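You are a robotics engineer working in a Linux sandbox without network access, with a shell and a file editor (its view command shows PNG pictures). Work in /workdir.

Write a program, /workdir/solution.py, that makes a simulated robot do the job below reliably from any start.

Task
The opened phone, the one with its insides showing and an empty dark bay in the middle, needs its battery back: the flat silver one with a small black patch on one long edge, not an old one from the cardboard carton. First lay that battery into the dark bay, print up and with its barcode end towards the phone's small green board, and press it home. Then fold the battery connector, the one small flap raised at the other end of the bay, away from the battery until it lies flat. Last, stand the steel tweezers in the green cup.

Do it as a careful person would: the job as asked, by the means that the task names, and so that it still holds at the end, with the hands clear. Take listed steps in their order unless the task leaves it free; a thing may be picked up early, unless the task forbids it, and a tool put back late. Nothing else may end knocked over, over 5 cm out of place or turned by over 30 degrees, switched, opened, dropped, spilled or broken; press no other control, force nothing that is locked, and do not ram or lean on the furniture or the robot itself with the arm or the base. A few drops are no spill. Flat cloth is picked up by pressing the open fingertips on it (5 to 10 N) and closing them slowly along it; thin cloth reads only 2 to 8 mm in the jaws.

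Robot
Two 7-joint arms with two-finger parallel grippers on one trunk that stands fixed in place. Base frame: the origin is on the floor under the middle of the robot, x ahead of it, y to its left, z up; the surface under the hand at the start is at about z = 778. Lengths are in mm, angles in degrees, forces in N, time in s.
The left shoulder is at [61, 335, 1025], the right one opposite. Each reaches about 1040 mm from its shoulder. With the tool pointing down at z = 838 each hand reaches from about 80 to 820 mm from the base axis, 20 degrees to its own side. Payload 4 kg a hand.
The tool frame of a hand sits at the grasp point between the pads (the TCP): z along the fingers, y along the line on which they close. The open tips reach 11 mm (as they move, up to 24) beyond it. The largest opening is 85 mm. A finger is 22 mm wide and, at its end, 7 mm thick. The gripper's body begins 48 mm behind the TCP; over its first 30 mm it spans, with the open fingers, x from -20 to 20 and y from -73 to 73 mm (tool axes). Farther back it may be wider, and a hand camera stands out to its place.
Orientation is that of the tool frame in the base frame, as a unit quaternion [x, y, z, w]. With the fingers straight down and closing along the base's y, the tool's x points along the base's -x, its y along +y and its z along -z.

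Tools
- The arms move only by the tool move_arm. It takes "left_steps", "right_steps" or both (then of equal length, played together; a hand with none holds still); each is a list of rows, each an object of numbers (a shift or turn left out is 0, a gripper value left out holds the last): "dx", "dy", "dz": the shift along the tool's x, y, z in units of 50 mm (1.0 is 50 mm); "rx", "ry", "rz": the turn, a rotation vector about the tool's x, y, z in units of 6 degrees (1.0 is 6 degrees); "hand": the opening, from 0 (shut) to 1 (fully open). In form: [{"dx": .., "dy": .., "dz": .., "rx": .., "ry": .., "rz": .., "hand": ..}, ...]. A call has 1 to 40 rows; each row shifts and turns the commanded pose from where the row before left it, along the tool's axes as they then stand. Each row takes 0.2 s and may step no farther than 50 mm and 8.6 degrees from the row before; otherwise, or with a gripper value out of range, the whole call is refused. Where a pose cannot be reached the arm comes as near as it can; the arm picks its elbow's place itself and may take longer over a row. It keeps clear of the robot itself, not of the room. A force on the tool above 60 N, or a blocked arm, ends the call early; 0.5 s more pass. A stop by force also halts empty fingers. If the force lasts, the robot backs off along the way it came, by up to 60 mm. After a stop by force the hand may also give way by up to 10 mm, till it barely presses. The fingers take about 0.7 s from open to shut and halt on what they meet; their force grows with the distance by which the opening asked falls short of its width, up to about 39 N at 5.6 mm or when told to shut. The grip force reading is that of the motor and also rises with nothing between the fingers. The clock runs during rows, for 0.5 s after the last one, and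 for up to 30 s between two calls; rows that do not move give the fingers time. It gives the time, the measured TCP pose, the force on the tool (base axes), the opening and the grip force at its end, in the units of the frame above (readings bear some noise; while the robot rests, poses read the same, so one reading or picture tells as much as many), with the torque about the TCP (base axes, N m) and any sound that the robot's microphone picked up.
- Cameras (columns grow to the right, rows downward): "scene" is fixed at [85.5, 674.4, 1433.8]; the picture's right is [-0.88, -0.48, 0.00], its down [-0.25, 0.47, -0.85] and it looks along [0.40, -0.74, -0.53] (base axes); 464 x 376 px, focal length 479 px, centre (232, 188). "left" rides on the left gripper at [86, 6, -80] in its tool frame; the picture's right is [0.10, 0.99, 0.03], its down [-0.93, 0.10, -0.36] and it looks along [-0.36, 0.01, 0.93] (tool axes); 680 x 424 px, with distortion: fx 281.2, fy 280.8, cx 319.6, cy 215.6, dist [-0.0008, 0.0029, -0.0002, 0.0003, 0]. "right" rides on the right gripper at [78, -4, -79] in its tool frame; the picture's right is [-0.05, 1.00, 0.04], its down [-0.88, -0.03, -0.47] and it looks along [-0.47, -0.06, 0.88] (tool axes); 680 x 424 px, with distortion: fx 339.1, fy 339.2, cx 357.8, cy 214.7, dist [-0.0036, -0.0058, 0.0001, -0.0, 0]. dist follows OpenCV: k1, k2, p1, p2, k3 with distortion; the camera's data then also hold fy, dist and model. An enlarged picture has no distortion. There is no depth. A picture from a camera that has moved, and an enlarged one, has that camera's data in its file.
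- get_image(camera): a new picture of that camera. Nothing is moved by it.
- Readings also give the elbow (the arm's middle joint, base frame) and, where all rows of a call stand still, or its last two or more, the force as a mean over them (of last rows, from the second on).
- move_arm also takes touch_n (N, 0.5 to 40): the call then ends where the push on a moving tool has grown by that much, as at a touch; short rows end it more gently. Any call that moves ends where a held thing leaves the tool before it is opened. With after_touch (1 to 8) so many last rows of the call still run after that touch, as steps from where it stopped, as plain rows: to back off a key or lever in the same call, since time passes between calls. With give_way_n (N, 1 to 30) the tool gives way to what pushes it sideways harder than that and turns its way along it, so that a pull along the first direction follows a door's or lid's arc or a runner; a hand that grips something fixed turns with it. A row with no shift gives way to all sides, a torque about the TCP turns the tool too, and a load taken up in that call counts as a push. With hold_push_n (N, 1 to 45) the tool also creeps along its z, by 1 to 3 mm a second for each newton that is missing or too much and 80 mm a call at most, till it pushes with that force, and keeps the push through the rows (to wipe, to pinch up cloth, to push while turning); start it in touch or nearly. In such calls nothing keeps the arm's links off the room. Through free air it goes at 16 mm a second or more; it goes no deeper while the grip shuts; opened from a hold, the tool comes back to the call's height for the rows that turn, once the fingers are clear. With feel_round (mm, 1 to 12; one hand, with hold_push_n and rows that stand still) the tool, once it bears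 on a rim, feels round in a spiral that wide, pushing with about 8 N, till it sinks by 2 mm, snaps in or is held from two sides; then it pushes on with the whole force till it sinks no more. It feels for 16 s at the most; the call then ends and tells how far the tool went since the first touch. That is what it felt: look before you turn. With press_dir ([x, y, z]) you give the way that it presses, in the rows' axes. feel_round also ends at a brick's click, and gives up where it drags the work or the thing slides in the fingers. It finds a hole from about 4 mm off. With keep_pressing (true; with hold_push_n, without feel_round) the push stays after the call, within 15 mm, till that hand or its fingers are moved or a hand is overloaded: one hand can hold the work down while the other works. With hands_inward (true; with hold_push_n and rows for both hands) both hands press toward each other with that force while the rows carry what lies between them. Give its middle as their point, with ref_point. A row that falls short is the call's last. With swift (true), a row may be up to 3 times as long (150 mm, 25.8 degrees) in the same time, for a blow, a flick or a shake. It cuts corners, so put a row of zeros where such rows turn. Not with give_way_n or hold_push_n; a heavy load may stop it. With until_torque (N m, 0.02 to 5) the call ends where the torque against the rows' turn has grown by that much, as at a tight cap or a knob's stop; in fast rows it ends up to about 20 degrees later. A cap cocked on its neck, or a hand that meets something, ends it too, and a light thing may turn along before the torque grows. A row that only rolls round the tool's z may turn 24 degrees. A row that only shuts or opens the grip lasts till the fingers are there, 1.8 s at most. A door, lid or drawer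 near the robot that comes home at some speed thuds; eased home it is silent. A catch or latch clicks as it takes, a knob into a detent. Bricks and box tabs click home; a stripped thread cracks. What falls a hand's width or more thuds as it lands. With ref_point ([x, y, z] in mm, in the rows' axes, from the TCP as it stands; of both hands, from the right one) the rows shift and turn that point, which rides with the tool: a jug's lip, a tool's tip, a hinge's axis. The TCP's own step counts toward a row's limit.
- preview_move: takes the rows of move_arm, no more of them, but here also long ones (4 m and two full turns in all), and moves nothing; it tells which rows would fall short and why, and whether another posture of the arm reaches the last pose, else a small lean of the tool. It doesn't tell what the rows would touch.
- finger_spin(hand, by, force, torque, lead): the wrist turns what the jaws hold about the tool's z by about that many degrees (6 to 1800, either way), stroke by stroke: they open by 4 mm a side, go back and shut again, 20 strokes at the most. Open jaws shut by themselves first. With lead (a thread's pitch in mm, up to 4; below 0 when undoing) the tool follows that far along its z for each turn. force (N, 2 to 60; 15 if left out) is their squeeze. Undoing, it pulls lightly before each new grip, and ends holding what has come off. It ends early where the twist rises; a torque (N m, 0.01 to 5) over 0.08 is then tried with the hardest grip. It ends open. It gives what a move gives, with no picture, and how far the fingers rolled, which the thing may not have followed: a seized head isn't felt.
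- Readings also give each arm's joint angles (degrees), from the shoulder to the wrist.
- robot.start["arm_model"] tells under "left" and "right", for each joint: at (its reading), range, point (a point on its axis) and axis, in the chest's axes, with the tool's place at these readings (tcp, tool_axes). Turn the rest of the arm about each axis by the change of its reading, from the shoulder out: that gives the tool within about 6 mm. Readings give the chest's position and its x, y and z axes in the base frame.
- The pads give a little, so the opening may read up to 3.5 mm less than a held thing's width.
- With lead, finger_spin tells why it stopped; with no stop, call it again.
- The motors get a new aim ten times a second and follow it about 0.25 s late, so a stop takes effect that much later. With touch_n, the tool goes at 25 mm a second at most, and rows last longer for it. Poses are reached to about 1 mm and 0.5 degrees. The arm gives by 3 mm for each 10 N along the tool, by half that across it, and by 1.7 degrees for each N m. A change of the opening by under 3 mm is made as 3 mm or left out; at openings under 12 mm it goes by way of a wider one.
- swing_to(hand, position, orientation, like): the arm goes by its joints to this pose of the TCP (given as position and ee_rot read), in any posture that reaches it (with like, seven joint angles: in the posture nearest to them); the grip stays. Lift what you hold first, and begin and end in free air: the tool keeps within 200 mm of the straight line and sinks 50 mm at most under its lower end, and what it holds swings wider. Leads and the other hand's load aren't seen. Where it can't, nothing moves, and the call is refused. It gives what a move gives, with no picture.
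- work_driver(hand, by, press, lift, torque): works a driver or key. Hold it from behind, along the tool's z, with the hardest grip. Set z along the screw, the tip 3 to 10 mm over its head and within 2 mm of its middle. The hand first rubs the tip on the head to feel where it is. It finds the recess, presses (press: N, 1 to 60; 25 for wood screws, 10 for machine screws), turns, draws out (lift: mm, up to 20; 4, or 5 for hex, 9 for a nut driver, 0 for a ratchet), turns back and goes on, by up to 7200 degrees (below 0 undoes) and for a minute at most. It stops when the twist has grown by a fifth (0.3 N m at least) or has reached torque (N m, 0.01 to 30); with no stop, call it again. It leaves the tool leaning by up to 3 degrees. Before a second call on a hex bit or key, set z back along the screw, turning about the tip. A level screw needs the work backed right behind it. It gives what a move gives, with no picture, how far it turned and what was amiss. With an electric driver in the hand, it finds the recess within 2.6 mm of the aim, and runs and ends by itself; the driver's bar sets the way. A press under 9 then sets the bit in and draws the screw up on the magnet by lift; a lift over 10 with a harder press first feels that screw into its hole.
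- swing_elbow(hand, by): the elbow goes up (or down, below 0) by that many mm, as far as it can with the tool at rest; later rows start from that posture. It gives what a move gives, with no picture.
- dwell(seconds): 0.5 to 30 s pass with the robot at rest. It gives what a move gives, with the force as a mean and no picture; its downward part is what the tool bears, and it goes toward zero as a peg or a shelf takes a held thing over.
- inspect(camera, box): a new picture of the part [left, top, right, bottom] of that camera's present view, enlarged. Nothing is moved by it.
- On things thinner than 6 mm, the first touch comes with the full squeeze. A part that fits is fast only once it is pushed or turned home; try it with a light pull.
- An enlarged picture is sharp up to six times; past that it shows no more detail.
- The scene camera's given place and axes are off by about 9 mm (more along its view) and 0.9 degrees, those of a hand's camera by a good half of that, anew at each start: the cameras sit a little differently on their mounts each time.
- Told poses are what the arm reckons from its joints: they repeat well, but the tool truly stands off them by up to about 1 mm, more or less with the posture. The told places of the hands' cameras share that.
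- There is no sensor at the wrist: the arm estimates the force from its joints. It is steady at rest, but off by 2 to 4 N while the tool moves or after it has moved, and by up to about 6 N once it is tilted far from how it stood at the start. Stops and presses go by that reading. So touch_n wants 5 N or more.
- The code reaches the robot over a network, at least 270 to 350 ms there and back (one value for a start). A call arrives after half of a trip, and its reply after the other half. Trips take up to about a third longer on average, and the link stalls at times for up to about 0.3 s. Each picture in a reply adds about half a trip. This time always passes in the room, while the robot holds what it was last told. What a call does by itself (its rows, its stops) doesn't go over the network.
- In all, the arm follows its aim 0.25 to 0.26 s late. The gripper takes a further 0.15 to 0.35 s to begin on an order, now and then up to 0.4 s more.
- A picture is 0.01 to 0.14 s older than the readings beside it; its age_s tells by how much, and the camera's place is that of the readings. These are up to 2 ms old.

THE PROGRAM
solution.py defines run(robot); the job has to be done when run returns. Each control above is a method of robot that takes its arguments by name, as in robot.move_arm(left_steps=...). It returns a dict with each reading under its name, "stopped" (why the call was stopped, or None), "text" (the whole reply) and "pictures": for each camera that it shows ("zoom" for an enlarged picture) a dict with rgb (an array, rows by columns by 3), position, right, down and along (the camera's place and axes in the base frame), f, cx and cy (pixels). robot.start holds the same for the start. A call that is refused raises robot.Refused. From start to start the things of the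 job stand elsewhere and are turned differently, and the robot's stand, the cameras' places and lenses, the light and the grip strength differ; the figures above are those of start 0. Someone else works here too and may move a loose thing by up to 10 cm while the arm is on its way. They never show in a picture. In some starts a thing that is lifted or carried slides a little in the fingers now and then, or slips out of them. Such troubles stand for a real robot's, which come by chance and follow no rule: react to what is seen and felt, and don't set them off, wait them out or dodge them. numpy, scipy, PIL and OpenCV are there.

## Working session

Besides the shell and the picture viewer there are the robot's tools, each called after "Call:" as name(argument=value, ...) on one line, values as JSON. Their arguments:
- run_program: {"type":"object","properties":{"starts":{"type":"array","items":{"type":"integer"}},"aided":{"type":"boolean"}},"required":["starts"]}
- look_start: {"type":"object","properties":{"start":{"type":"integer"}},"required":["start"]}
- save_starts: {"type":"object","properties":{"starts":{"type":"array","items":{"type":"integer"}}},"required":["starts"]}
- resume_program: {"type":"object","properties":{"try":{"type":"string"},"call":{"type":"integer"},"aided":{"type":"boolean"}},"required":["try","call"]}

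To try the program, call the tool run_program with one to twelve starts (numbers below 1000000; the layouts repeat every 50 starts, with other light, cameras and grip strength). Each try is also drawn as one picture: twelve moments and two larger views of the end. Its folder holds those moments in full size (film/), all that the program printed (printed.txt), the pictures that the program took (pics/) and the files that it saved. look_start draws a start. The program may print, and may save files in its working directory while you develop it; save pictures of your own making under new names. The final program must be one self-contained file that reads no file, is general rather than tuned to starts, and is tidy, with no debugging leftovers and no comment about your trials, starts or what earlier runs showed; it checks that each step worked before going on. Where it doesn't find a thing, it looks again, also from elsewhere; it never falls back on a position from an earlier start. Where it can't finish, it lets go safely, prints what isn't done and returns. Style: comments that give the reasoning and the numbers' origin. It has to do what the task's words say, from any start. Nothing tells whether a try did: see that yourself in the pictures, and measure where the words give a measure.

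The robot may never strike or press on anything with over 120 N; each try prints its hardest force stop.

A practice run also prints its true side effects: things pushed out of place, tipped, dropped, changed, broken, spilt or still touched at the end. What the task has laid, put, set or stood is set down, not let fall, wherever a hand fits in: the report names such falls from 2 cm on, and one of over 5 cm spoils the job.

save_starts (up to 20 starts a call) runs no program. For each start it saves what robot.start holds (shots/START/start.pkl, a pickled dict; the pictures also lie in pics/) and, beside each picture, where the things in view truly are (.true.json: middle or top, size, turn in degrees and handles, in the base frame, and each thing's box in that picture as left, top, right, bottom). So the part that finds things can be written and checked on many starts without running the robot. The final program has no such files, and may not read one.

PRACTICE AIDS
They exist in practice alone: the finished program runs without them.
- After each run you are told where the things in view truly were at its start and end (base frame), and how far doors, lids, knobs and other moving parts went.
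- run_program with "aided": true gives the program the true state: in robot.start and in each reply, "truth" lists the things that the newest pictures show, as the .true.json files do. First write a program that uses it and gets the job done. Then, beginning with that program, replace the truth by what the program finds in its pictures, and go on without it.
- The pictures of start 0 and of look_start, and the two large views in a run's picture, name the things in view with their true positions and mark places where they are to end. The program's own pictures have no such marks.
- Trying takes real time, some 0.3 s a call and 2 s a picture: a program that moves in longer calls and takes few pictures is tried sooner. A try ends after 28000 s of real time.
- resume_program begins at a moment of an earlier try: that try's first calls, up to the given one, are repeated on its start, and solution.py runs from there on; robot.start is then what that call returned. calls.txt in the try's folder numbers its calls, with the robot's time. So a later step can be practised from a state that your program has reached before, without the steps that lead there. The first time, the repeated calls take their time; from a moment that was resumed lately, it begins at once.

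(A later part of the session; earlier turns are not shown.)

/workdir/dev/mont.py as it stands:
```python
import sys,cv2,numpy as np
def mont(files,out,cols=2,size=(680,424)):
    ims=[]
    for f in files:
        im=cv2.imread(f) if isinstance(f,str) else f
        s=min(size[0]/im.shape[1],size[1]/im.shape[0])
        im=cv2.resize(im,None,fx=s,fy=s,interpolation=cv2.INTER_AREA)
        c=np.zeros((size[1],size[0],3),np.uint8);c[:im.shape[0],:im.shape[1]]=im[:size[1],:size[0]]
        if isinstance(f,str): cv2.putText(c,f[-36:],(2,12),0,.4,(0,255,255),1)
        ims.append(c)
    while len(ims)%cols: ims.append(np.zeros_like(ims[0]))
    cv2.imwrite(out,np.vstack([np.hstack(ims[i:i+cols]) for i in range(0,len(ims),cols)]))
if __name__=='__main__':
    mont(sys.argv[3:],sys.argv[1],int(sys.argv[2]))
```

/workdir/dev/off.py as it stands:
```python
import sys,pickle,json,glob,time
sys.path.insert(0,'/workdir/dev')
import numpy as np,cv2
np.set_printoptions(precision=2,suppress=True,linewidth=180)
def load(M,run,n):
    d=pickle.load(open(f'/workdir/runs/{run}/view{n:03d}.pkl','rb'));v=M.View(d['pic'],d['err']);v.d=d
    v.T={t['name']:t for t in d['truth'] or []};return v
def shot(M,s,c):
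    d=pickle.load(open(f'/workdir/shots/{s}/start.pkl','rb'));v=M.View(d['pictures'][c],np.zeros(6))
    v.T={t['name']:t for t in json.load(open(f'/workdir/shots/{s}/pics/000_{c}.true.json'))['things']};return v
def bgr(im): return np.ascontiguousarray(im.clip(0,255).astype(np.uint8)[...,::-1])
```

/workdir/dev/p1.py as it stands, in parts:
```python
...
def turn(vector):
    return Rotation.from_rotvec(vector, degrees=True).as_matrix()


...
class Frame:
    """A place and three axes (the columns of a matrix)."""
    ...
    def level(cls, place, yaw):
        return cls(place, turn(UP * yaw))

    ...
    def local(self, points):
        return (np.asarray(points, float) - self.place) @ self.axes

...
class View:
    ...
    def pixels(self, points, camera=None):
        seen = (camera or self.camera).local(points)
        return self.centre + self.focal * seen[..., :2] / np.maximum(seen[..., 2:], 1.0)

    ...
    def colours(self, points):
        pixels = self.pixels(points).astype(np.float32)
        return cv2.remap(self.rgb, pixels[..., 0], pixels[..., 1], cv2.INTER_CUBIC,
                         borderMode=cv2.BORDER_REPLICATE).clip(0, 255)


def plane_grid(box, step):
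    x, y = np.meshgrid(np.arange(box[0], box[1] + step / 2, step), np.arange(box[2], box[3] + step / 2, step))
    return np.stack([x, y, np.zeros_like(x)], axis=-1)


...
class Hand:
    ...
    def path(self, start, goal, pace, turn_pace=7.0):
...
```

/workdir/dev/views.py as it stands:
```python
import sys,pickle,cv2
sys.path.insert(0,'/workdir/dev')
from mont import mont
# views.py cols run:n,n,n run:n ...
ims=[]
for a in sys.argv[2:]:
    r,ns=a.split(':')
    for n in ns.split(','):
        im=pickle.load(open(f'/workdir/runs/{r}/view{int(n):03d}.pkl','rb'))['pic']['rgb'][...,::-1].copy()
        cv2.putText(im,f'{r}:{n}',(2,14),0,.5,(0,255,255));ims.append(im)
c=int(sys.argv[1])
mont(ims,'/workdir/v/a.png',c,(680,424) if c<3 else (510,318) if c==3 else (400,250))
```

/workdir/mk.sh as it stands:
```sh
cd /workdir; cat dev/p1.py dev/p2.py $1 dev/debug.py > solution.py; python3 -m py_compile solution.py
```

View /workdir/runs/012_start4/film.png

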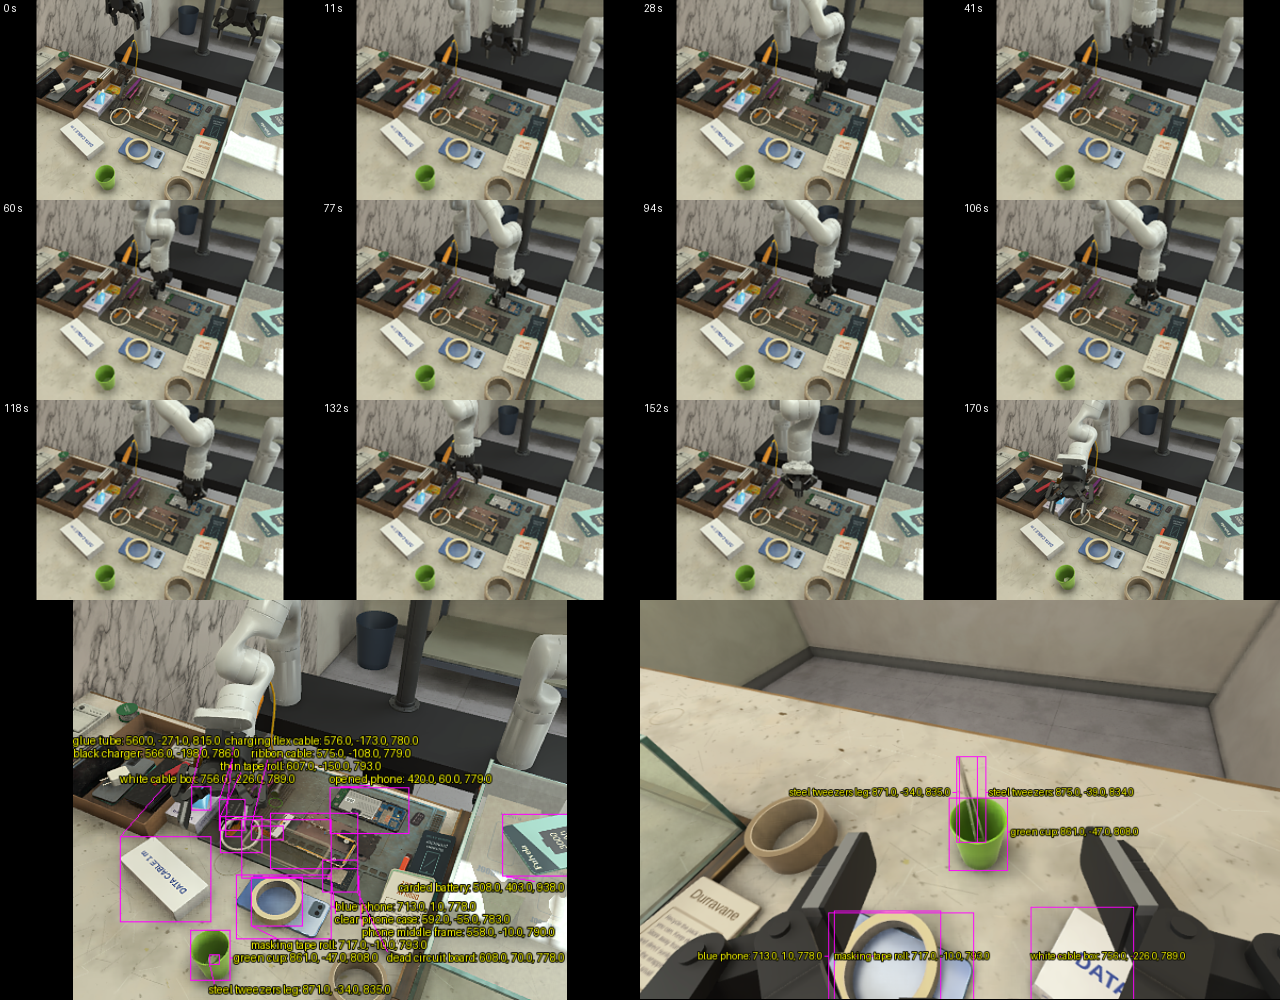

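```bash
cd /workdir && dev/lg 012_start5 175 | sed -n '28,200p'; dev/lg 012_start9 175 | tail -24
```

```text
#34 r t64 [442.1, 19.0, 790.9] F [-0.1, -1.0, -1.4] g 68.30 0.00
#35 r t66 [441.6, 19.4, 792.7] F [-0.4, -1.6, 2.4] g 61.90 15.00
#36 r t68 [441.4, 19.3, 809.0] F [-0.9, -1.5, -0.4] g 61.90 20.50
#37 r t75 [451.9, 75.7, 809.6] F [0.2, 0.2, -2.2] g 61.90 21.10
fit_phone view38 <453.43 124.80 779.26 y-90.35 t0.00> -> <453.40 124.71 779.20 y-90.37 t0.00>
fit_battery view39 <451.90 76.62 794.77 y-90.35 t0.08> -> <451.84 77.00 795.22 y-90.18 t0.13>
held <1.30 -0.06 14.38 y-179.98 t0.13> miss [[48.82 -1.38 14.29] [48.62 -1.38 14.32] [48.82 -1.13 14.12] [48.62 -1.13 14.15]]
#40 r t81 [452.2, 124.4, 799.0] F [0.0, 0.5, -1.1] g 61.90 20.50
#41 r t82 [454.0, 124.4, 799.8] F [0.0, 0.9, -1.1] g 61.90 20.60
#42 r t83 [453.7, 123.9, 799.4] F [0.1, 0.8, -0.9] g 61.90 20.90
#43 r t85 [452.9, 124.2, 798.7] F [0.0, -0.2, -1.5] g 61.90 21.20
#44 r t86 [452.8, 124.6, 798.8] F [-0.4, 0.2, -0.8] g 61.90 20.60
#45 r t87 [454.4, 124.6, 799.4] F [-1.4, 0.2, -1.8] g 61.90 20.50
#46 r t88 [452.9, 124.5, 799.4] F [-2.0, 0.4, -1.2] g 61.90 20.70
fit_battery view47 <452.76 125.72 785.01 y-90.18 t0.35> -> <452.97 125.82 784.36 y-90.24 t0.35>
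held <1.41 0.15 15.03 y-179.93 t0.14> miss [[-0.04 -0.54 3.38] [-0.18 -0.54 3.08] [-0.04 -0.35 3.65] [-0.18 -0.35 3.34]]
#48 r t90 [453.2, 123.7, 799.0] F [-1.7, 0.9, -1.8] g 61.90 21.30
#49 r t92 [453.7, 124.9, 799.0] F [-1.7, 0.0, -1.3] g 61.90 20.40
#50 r t93 [453.0, 124.3, 800.1] F [-0.8, 0.3, -1.5] g 61.90 20.70
#51 r t94 [453.4, 124.4, 799.3] F [-0.7, 0.4, -1.2] g 61.90 20.30
fit_battery view52 <453.58 125.79 784.27 y-90.40 t0.13> -> <453.22 125.45 784.33 y-90.32 t0.14>
held <1.07 -0.21 14.97 y180.00 t0.12> miss [[0.29 -0.22 3.27] [0.24 -0.22 3.42] [0.28 -0.16 3.24] [0.24 -0.16 3.39]]
#53 r t96 [453.4, 124.4, 799.1] F [-0.5, 0.6, -0.4] g 68.30 0.00
#54 r t98 [453.2, 124.0, 829.0] F [0.3, -1.1, -0.5] g 68.30 0.10
#55 r t100 [453.3, 124.1, 828.9] F [0.4, -1.2, -0.4] g 85.10 0.10
fit_phone view56 <453.40 124.71 779.20 y-90.37 t0.00> -> <452.81 124.44 779.40 y-90.05 t0.00>
fit_battery view56 <452.81 125.44 781.20 y-90.05 t0.00> -> <453.07 125.71 781.27 y-90.23 t0.10>
offset <-0.26 0.27 0.07 y-0.17 t0.10>
#57 r t104 [452.3, 125.1, 809.3] F [0.6, -0.7, -0.3] g 0.00 28.20
#58 r t106 [452.3, 124.7, 805.2] F [-0.4, -0.6, -0.9] g 0.00 28.00 heard: snap stopped in row 8 (right hand): TOUCH's lin
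#59 r t109 [452.4, 124.9, 805.2] F [0.0, -0.9, -0.5] g 0.00 27.60 stopped in row 8 (right hand): TOUCH's lin
top 1.52
#60 r t110 [452.1, 125.1, 835.4] F [0.1, -0.3, -1.1] g 0.00 27.80
#61 r t112 [452.1, 125.2, 835.3] F [0.3, -0.3, -1.1] g 85.10 0.10
fit_phone view62 <452.81 124.44 779.40 y-90.05 t0.00> -> <453.13 124.41 779.29 y-90.10 t0.00>
fit_battery view62 <453.13 125.41 781.09 y-90.10 t0.00> -> <452.73 125.02 781.17 y-90.28 t0.05>
offset <0.39 -0.40 0.08 y-0.19 t0.05>
#64 r t116 [475.1, 150.8, 819.1] F [-0.1, -1.3, -2.3] g 0.00 26.70
#65 r t117 [474.7, 150.6, 806.3] F [-1.1, -0.6, -1.4] g 0.00 26.70
#66 r t119 [475.2, 151.6, 807.8] F [-1.7, -0.1, -1.0] g 0.00 26.30
#67 r t122 [474.7, 174.3, 807.7] F [0.8, -0.1, -0.8] g 0.00 26.50
#68 r t124 [475.0, 175.2, 803.9] F [0.5, -0.7, 0.5] g 0.00 26.40 heard: click stopped in row 7 (right hand): TOUCH's lin
top 0.33
#69 r t126 [475.1, 174.1, 833.8] F [0.3, -1.2, -1.1] g 0.00 26.90
#70 r t128 [474.8, 174.5, 833.9] F [0.5, -1.3, -1.4] g 85.10 0.10
fit_phone view71 <453.13 124.41 779.29 y-90.10 t0.00> -> <452.97 124.36 779.29 y-90.12 t0.00>
fit_battery view71 <452.98 125.36 781.09 y-90.12 t0.00> -> <452.65 125.19 781.21 y-90.29 t0.05>
offset <0.17 -0.32 0.12 y-0.17 t0.05>
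#73 r t131 [475.2, 174.7, 928.3] F [-1.2, -0.1, 0.2] g 85.10 0.10
#74 r t133 [439.8, 29.8, 1028.2] F [-0.4, 0.1, -1.7] g 85.10 0.10
#77 r t136 [600.7, -70.8, 1050.4] F [-1.8, -0.7, -1.8] g 85.10 0.00
#80 r t140 [499.8, -29.0, 875.5] F [-0.7, 0.3, -2.2] g 85.10 0.10
#82 r t142 [475.4, -35.3, 825.4] F [0.0, -0.8, -2.3] g 85.10 0.10
#84 r t144 [456.4, -39.7, 813.0] F [-1.3, 0.6, -2.5] g 23.50 0.10
#86 r t146 [456.4, -39.5, 807.8] F [-0.9, 0.7, -0.4] g 23.50 0.10 stopped in row 5 (right hand): TOUCH's lin
mat 9.70
#87 r t148 [456.3, -39.8, 808.7] F [-0.4, 0.9, -1.1] g 23.50 0.10
#88 r t149 [456.1, -39.7, 808.5] F [-0.4, 0.7, -1.1] g 0.00 25.90
#89 r t151 [456.8, -40.0, 834.7] F [-0.9, -0.1, -0.8] g 0.00 28.70 stopped in row 3 (right hand): the held thing left the tool; the commanded pose is now the measured one
#91 r t159 [559.7, -0.7, 950.0] F [-0.9, -1.0, -1.1] g 0.00 29.00
#92 r t163 [858.9, -60.3, 988.9] F [0.7, 0.1, -1.9] g 0.00 29.00
#94 r t166 [994.6, -13.8, 967.6] F [1.2, 1.1, -1.6] g 0.00 28.60
#96 r t170 [984.3, -17.1, 893.4] F [-0.5, 0.0, -1.8] g 0.00 28.20
#97 r t174 [984.7, -17.1, 872.9] F [1.3, 0.1, -2.1] g 0.00 28.70
tips [-7.38 -3.3 -5.4]
#98 r t176 [984.7, -17.1, 873.0] F [1.3, 0.2, -2.1] g 30.00 0.10
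#99 r t178 [924.9, -36.9, 908.9] F [-0.1, 0.6, -2.5] g 30.00 0.10
#100 r t180 [859.4, -59.7, 989.0] F [1.6, 0.7, -1.7] g 85.10 0.00
{'name': 'steel tweezers', 'centre': [496.0, -27.0, 778.0], 'size': [131.0, 7.0, 10.0], 'yaw': 15.0, 'tilt': 2, 'foot_top_z': [772.0, 785.0]}
{'name': 'green cup', 'centre': [981.0, -18.0, 806.0], 'size': [60.0, 58.0, 70.0], 'yaw': 68.0, 'tilt': 0, 'foot_top_z': [771.0, 841.0]}
fit_battery view63 <477.36 71.36 784.17 y-94.94 t0.00> -> <477.06 71.25 784.15 y-95.26 t0.15>
offset <0.14 -0.28 -0.02 y-0.32 t0.15>
#65 r t123 [502.8, 118.1, 928.5] F [0.0, -1.0, -0.4] g 85.00 0.00
#66 r t125 [440.1, 29.3, 1027.8] F [-0.9, 0.0, 0.9] g 85.00 0.00
#69 r t128 [600.4, -70.8, 1049.1] F [-0.7, 0.1, -2.7] g 85.00 0.10
#72 r t131 [508.9, -78.1, 878.9] F [1.1, -0.3, 1.8] g 85.00 0.10
#74 r t133 [484.6, -82.9, 828.5] F [0.5, 0.0, 0.2] g 85.00 0.00
#76 r t136 [465.0, -86.6, 815.9] F [0.3, -0.4, 0.0] g 24.50 0.00
#78 r t138 [464.6, -86.7, 801.4] F [1.5, -0.2, 2.4] g 24.50 0.10 stopped in row 8 (right hand): TOUCH's lin
mat 0.27
#79 r t140 [464.6, -86.7, 802.4] F [1.0, -0.3, 1.3] g 24.50 0.10
#80 r t142 [465.1, -86.6, 802.4] F [0.0, 0.7, 1.0] g 3.10 35.10
#81 r t143 [465.0, -86.5, 847.9] F [0.4, -0.6, -1.6] g 3.10 34.40
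#83 r t152 [560.3, -0.2, 950.3] F [-0.9, 0.4, 0.2] g 3.10 35.10
#84 r t157 [772.8, -320.7, 989.9] F [-0.9, -0.5, 1.0] g 3.10 34.70
#86 r t160 [915.5, -317.4, 969.1] F [-1.1, -1.2, 2.4] g 3.10 34.60
#88 r t164 [905.6, -316.9, 894.1] F [-0.1, -0.8, 1.0] g 3.10 34.80
#89 r t167 [905.2, -317.5, 885.8] F [-0.2, -1.4, 1.5] g 3.10 35.10 stopped in row 11 (right hand): TOUCH's li
tips [-8.89 -0.87 4.45]
#90 r t169 [905.2, -317.5, 885.8] F [-0.2, -1.3, 0.8] g 30.10 0.00
#91 r t171 [843.3, -318.4, 921.7] F [0.4, -0.6, -0.8] g 30.10 0.00
#92 r t173 [773.3, -320.3, 991.4] F [-0.6, 0.1, 1.8] g 85.00 0.00
{'name': 'steel tweezers', 'centre': [918.0, -319.0, 835.0], 'size': [131.0, 7.0, 10.0], 'yaw': -175.0, 'tilt': 60, 'foot_top_z': [776.0, 894.0]}
{'name': 'green cup', 'centre': [902.0, -317.0, 809.0], 'size': [60.0, 58.0, 70.0], 'yaw': 169.0, 'tilt': 0, 'foot_top_z': [774.0, 845.0]}
```

```bash
cd /workdir && python3 dev/views.py 2 012_start5:76,81,83,85 012_start4:80,85
```

```text
(no output)
```

View /workdir/v/a.png

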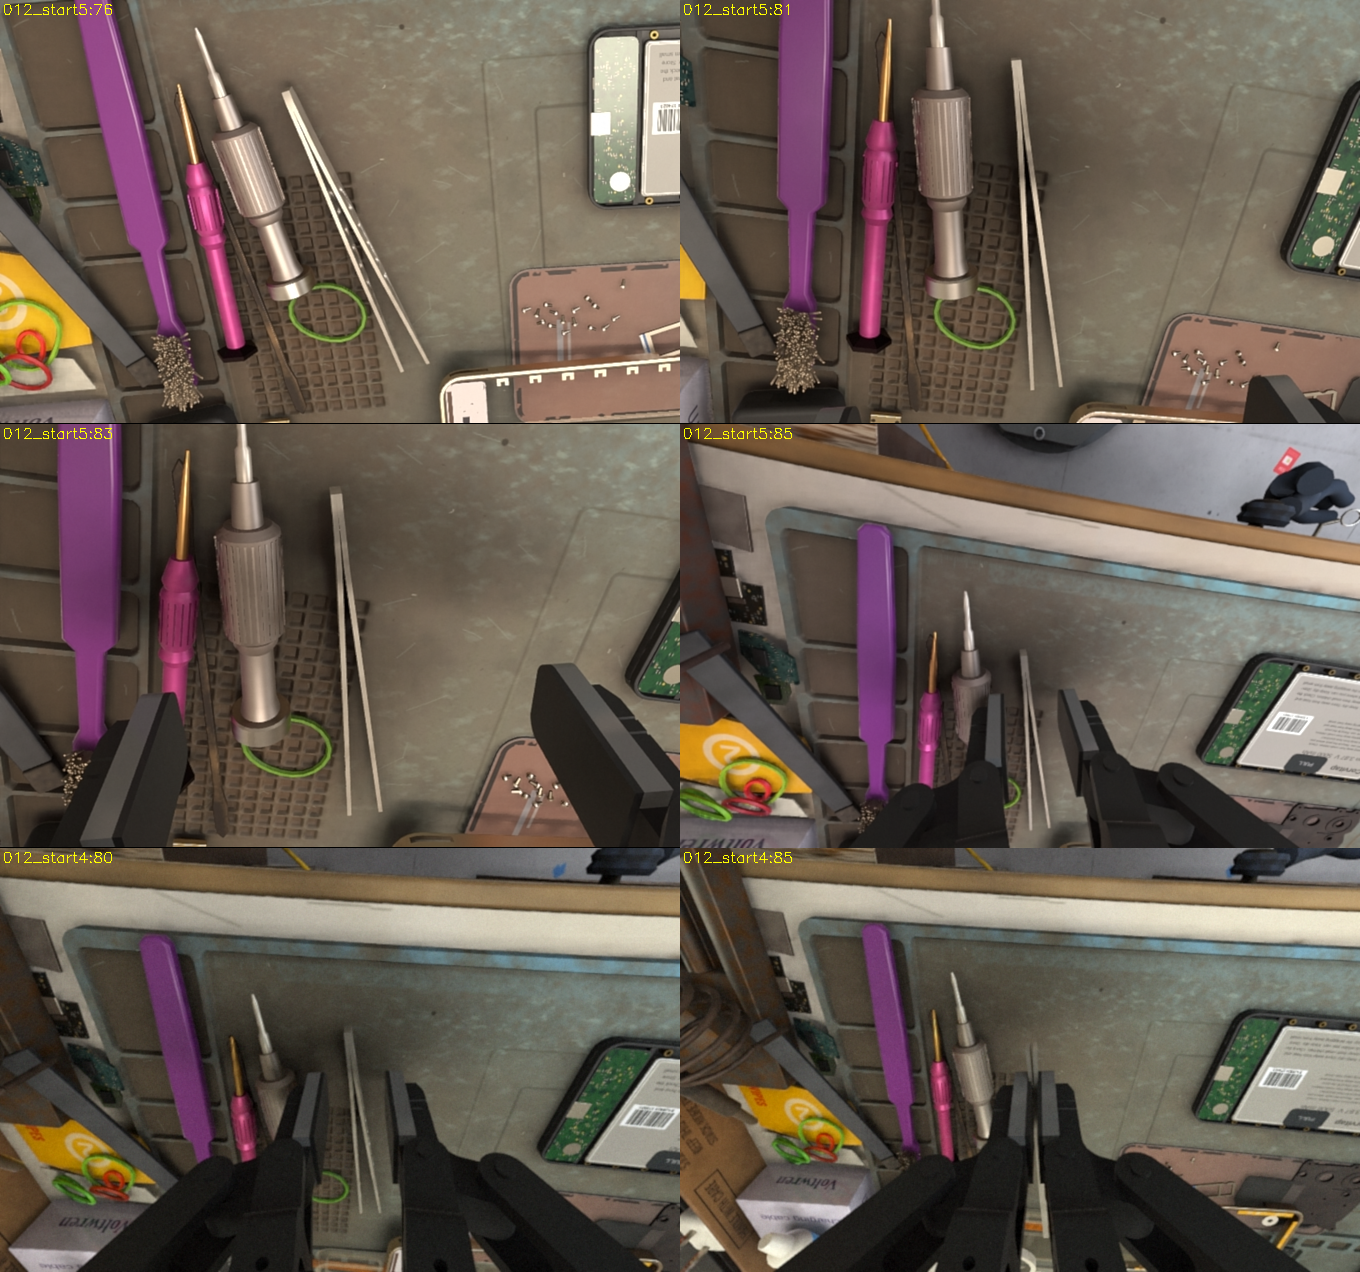

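```bash
cd /workdir; python3 dev/views.py 2 012_start4:73,74,88,90,96 012_start9:93
```

```text
(no output)
```

View /workdir/v/a.png

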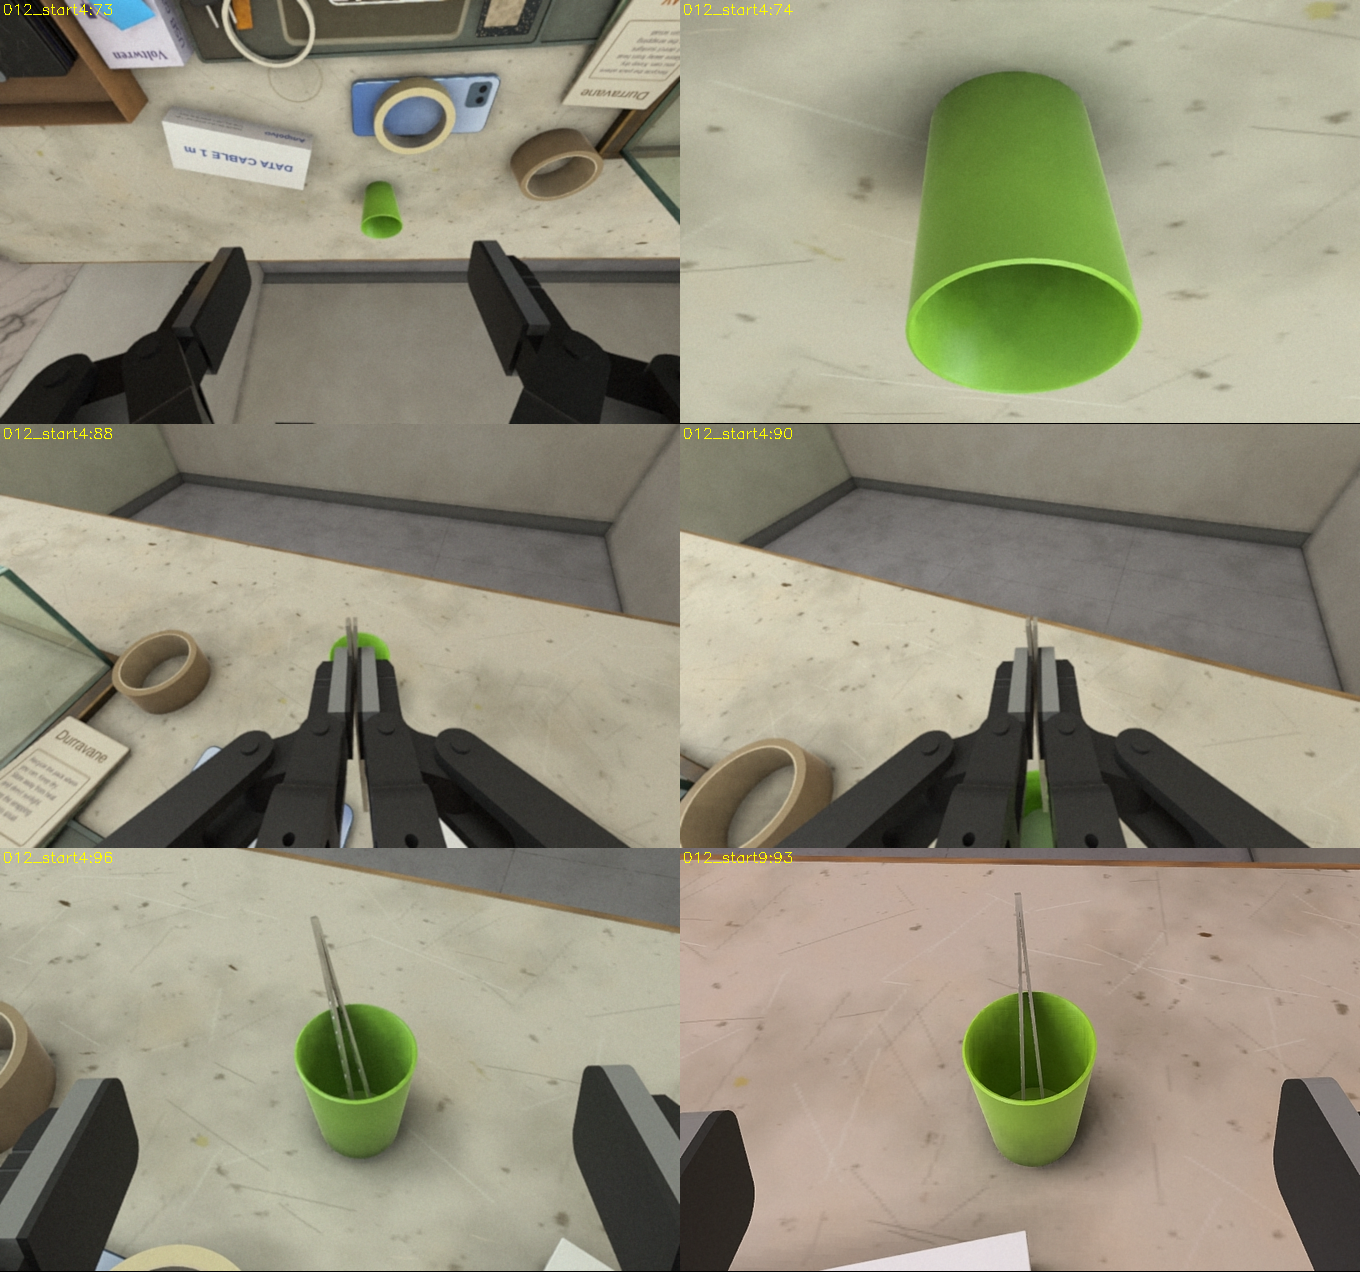

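```bash
cd /workdir
cat > /tmp/t.py <<'E'
import sys;sys.path.insert(0,'/workdir/dev')
from off import *
import p1 as M
ims=[]
for run,ns,mat in (('012_start4',(71,76,78,80),776),('012_start5',(76,81,83,85),774),('012_start9',(68,73,75,77),777)):
    for n in ns:
        v=load(M,run,n);T=v.T['steel tweezers']
        tw=M.Frame.level([*T['centre'][:2],mat],T['yaw']-2.5)*M.Frame([-65.5,-3,10.5],M.turn([0,3.7,0]))
        im=v.colours(tw(M.plane_grid((-10,145,-12,12),0.2)))
        ims.append(bgr(im))
cv2.imwrite('/workdir/v/a.png',np.hstack([np.vstack(ims[:6]),np.vstack(ims[6:])]))
E
ls runs/012_start4/*.pkl runs/012_start9/*.pkl | sed 's/.*view//' | tr '\n' ' '; python3 /tmp/t.py
```

```text
005.pkl 006.pkl 008.pkl 010.pkl 012.pkl 014.pkl 016.pkl 019.pkl 023.pkl 024.pkl 027.pkl 029.pkl 036.pkl 037.pkl 045.pkl 049.pkl 055.pkl 056.pkl 066.pkl 067.pkl 070.pkl 071.pkl 073.pkl 074.pkl 076.pkl 078.pkl 080.pkl 085.pkl 088.pkl 090.pkl 096.pkl 005.pkl 006.pkl 008.pkl 010.pkl 012.pkl 014.pkl 016.pkl 019.pkl 023.pkl 024.pkl 026.pkl 028.pkl 036.pkl 037.pkl 044.pkl 048.pkl 054.pkl 055.pkl 063.pkl 064.pkl 067.pkl 068.pkl 070.pkl 071.pkl 073.pkl 075.pkl 077.pkl 082.pkl 085.pkl 087.pkl 093.pkl 
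```

View /workdir/v/a.png

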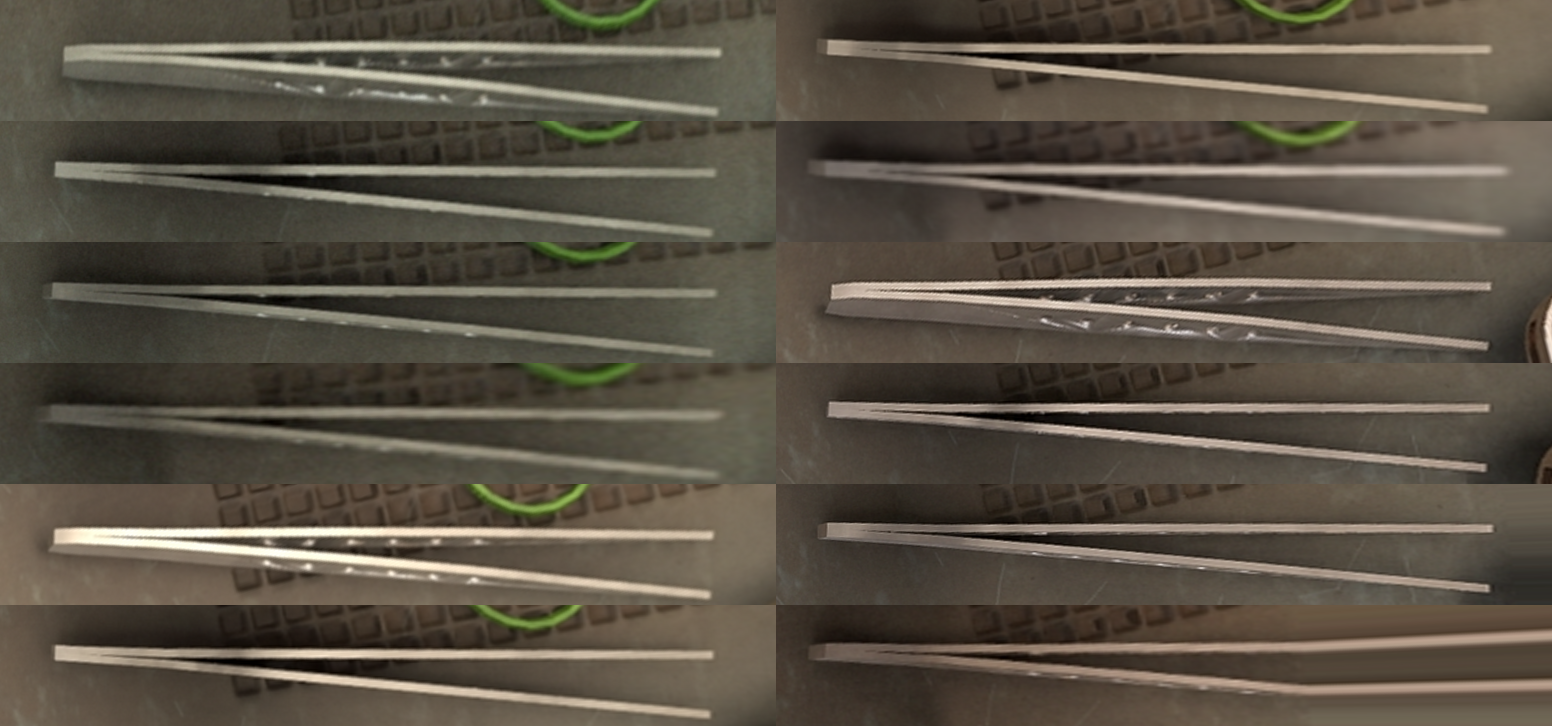

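```bash
cd /workdir && cat > /tmp/t.py <<'E'
import sys;sys.path.insert(0,'/workdir/dev')
from off import *
from mont import mont
import p1 as M
ims=[]
for s in range(20):
    T={}
    for c in ('left','right','scene'):
        v=shot(M,s,c);T.update(v.T)
    im=bgr(v.rgb)
    if 'green cup' in T:
        p=v.pixels(np.array(T['green cup']['centre']));cv2.circle(im,tuple(int(a) for a in p),25,(0,0,255))
    ims.append(im)
    try:
        t=T['steel tweezers'];d=T['grey precision screwdriver']
        tw=M.Frame.level(t['centre'],t['yaw'])*M.Frame([-65.5,-2.7,0]);sd=M.Frame.level(d['centre'],d['yaw'])
        print(s,sd.local(tw([[14,0,0],[36,0,0],[60,0,0]]))[:,:2].ravel(),T['green cup']['centre'],T['green cup']['size'],t['size'])
    except KeyError as e: print(s,e)
mont(ims,'/workdir/v/a.png',5,(310,251))
E
python3 /tmp/t.py
```

```text
0 [  9.44 -31.02 -12.53 -32.17 -36.5  -33.43] [833.0, -25.0, 813.0] [60.0, 58.0, 70.0] [131.0, 7.0, 10.0]
1 [  9.34 -27.12 -12.54 -29.42 -36.41 -31.93] [935.0, -36.0, 811.0] [60.0, 58.0, 70.0] [131.0, 7.0, 10.0]
2 [  7.43 -24.5  -13.49 -31.3  -36.32 -38.71] [893.0, -180.0, 822.0] [60.0, 58.0, 70.0] [131.0, 7.0, 10.0]
3 'grey precision screwdriver'
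4 [ 17.93 -34.99  -4.07 -34.99 -28.07 -34.99] [862.0, -46.0, 808.0] [60.0, 58.0, 70.0] [131.0, 7.0, 10.0]
5 'grey precision screwdriver'
6 [  6.65 -30.79 -15.19 -33.47 -39.01 -36.39] [786.0, -193.0, 823.0] [60.0, 58.0, 70.0] [131.0, 7.0, 10.0]
7 [  6.57 -30.72 -15.26 -33.4  -39.08 -36.32] [908.0, -140.0, 824.0] [60.0, 58.0, 70.0] [131.0, 7.0, 10.0]
8 'grey precision screwdriver'
9 [  7.3  -31.72 -14.54 -34.4  -38.36 -37.33] [902.0, -317.0, 809.0] [60.0, 58.0, 70.0] [131.0, 7.0, 10.0]
10 [  1.69 -31.05 -20.04 -34.5  -43.74 -38.25] [838.0, -27.0, 822.0] [60.0, 58.0, 70.0] [131.0, 7.0, 10.0]
11 [  0.07 -29.28 -21.9  -30.43 -45.87 -31.68] [825.0, -272.0, 820.0] [60.0, 58.0, 70.0] [131.0, 7.0, 10.0]
12 'grey precision screwdriver'
13 [  6.12 -26.91 -15.83 -28.45 -39.77 -30.12] [804.0, -94.0, 817.0] [60.0, 58.0, 70.0] [131.0, 7.0, 10.0]
14 [  5.96 -24.13 -15.92 -26.43 -39.79 -28.94] [841.0, -230.0, 821.0] [60.0, 58.0, 70.0] [131.0, 7.0, 10.0]
15 'grey precision screwdriver'
16 'grey precision screwdriver'
17 [ 16.97 -31.94  -4.95 -33.85 -28.86 -35.95] [922.0, 137.0, 812.0] [60.0, 58.0, 70.0] [131.0, 7.0, 10.0]
18 [ 15.64 -23.83  -6.09 -27.27 -29.79 -31.02] [873.0, -177.0, 823.0] [60.0, 58.0, 70.0] [131.0, 7.0, 10.0]
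19 [ 11.35 -27.9  -10.6  -29.44 -34.54 -31.11] [842.0, 30.0, 812.0] [60.0, 58.0, 70.0] [131.0, 7.0, 10.0]
```

View /workdir/v/a.png

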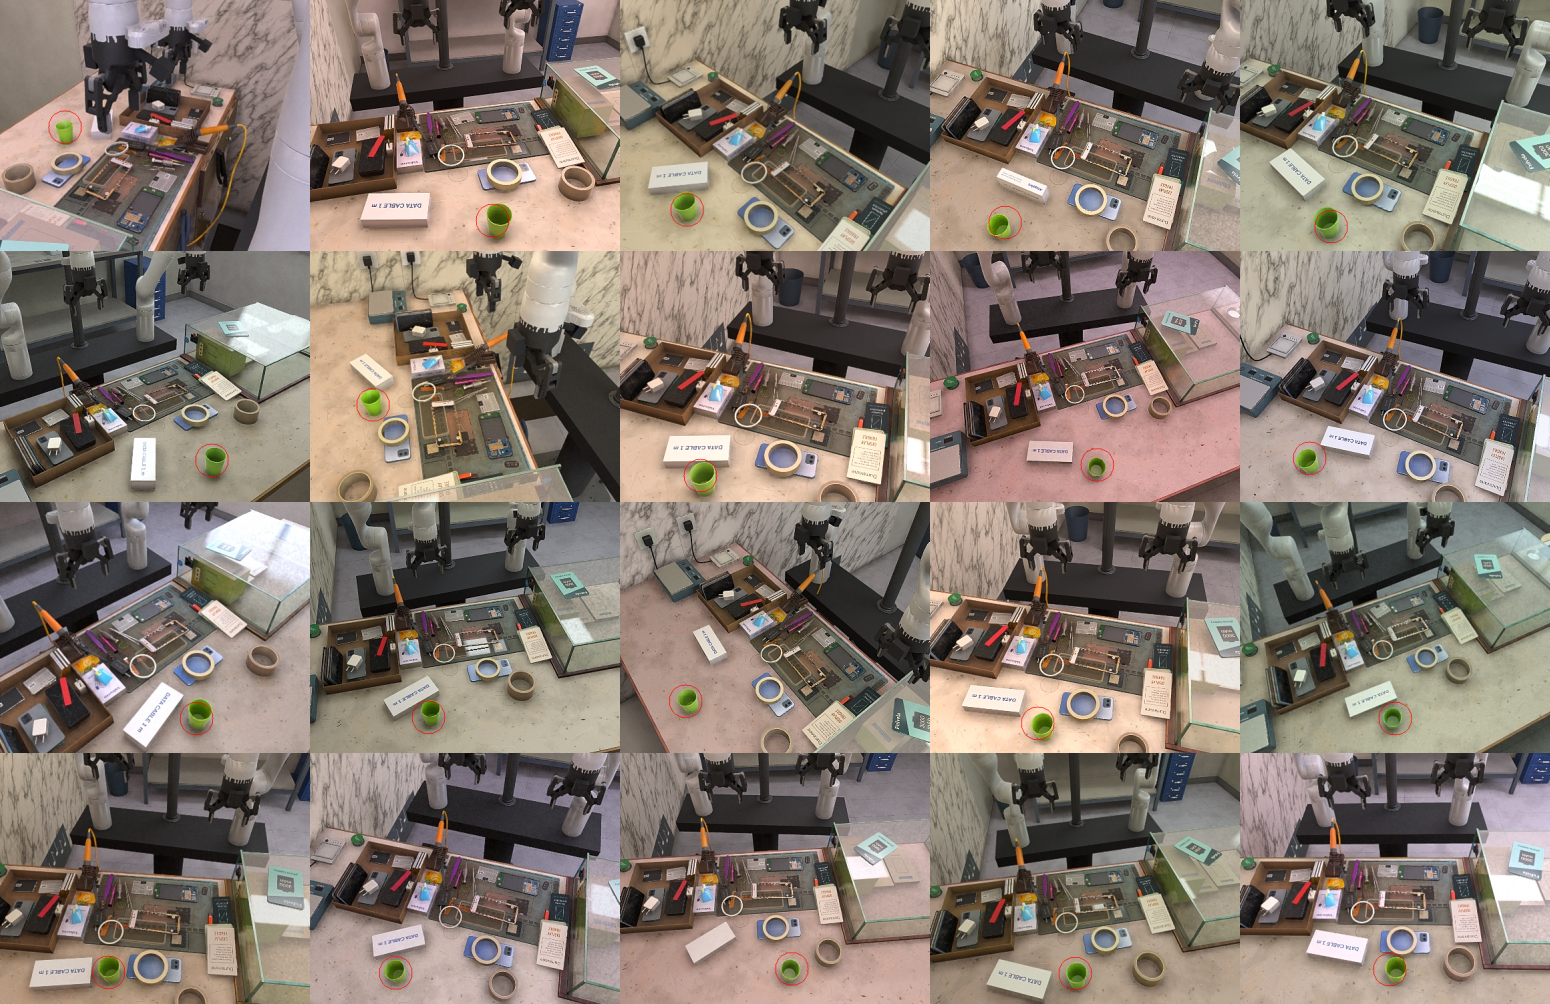

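```bash
cd /workdir && python3 dev/views.py 3 012_start4:56 012_start5:63 012_start9:55 012_start4:67 012_start5:72 012_start9:64
```

```text
(no output)
```

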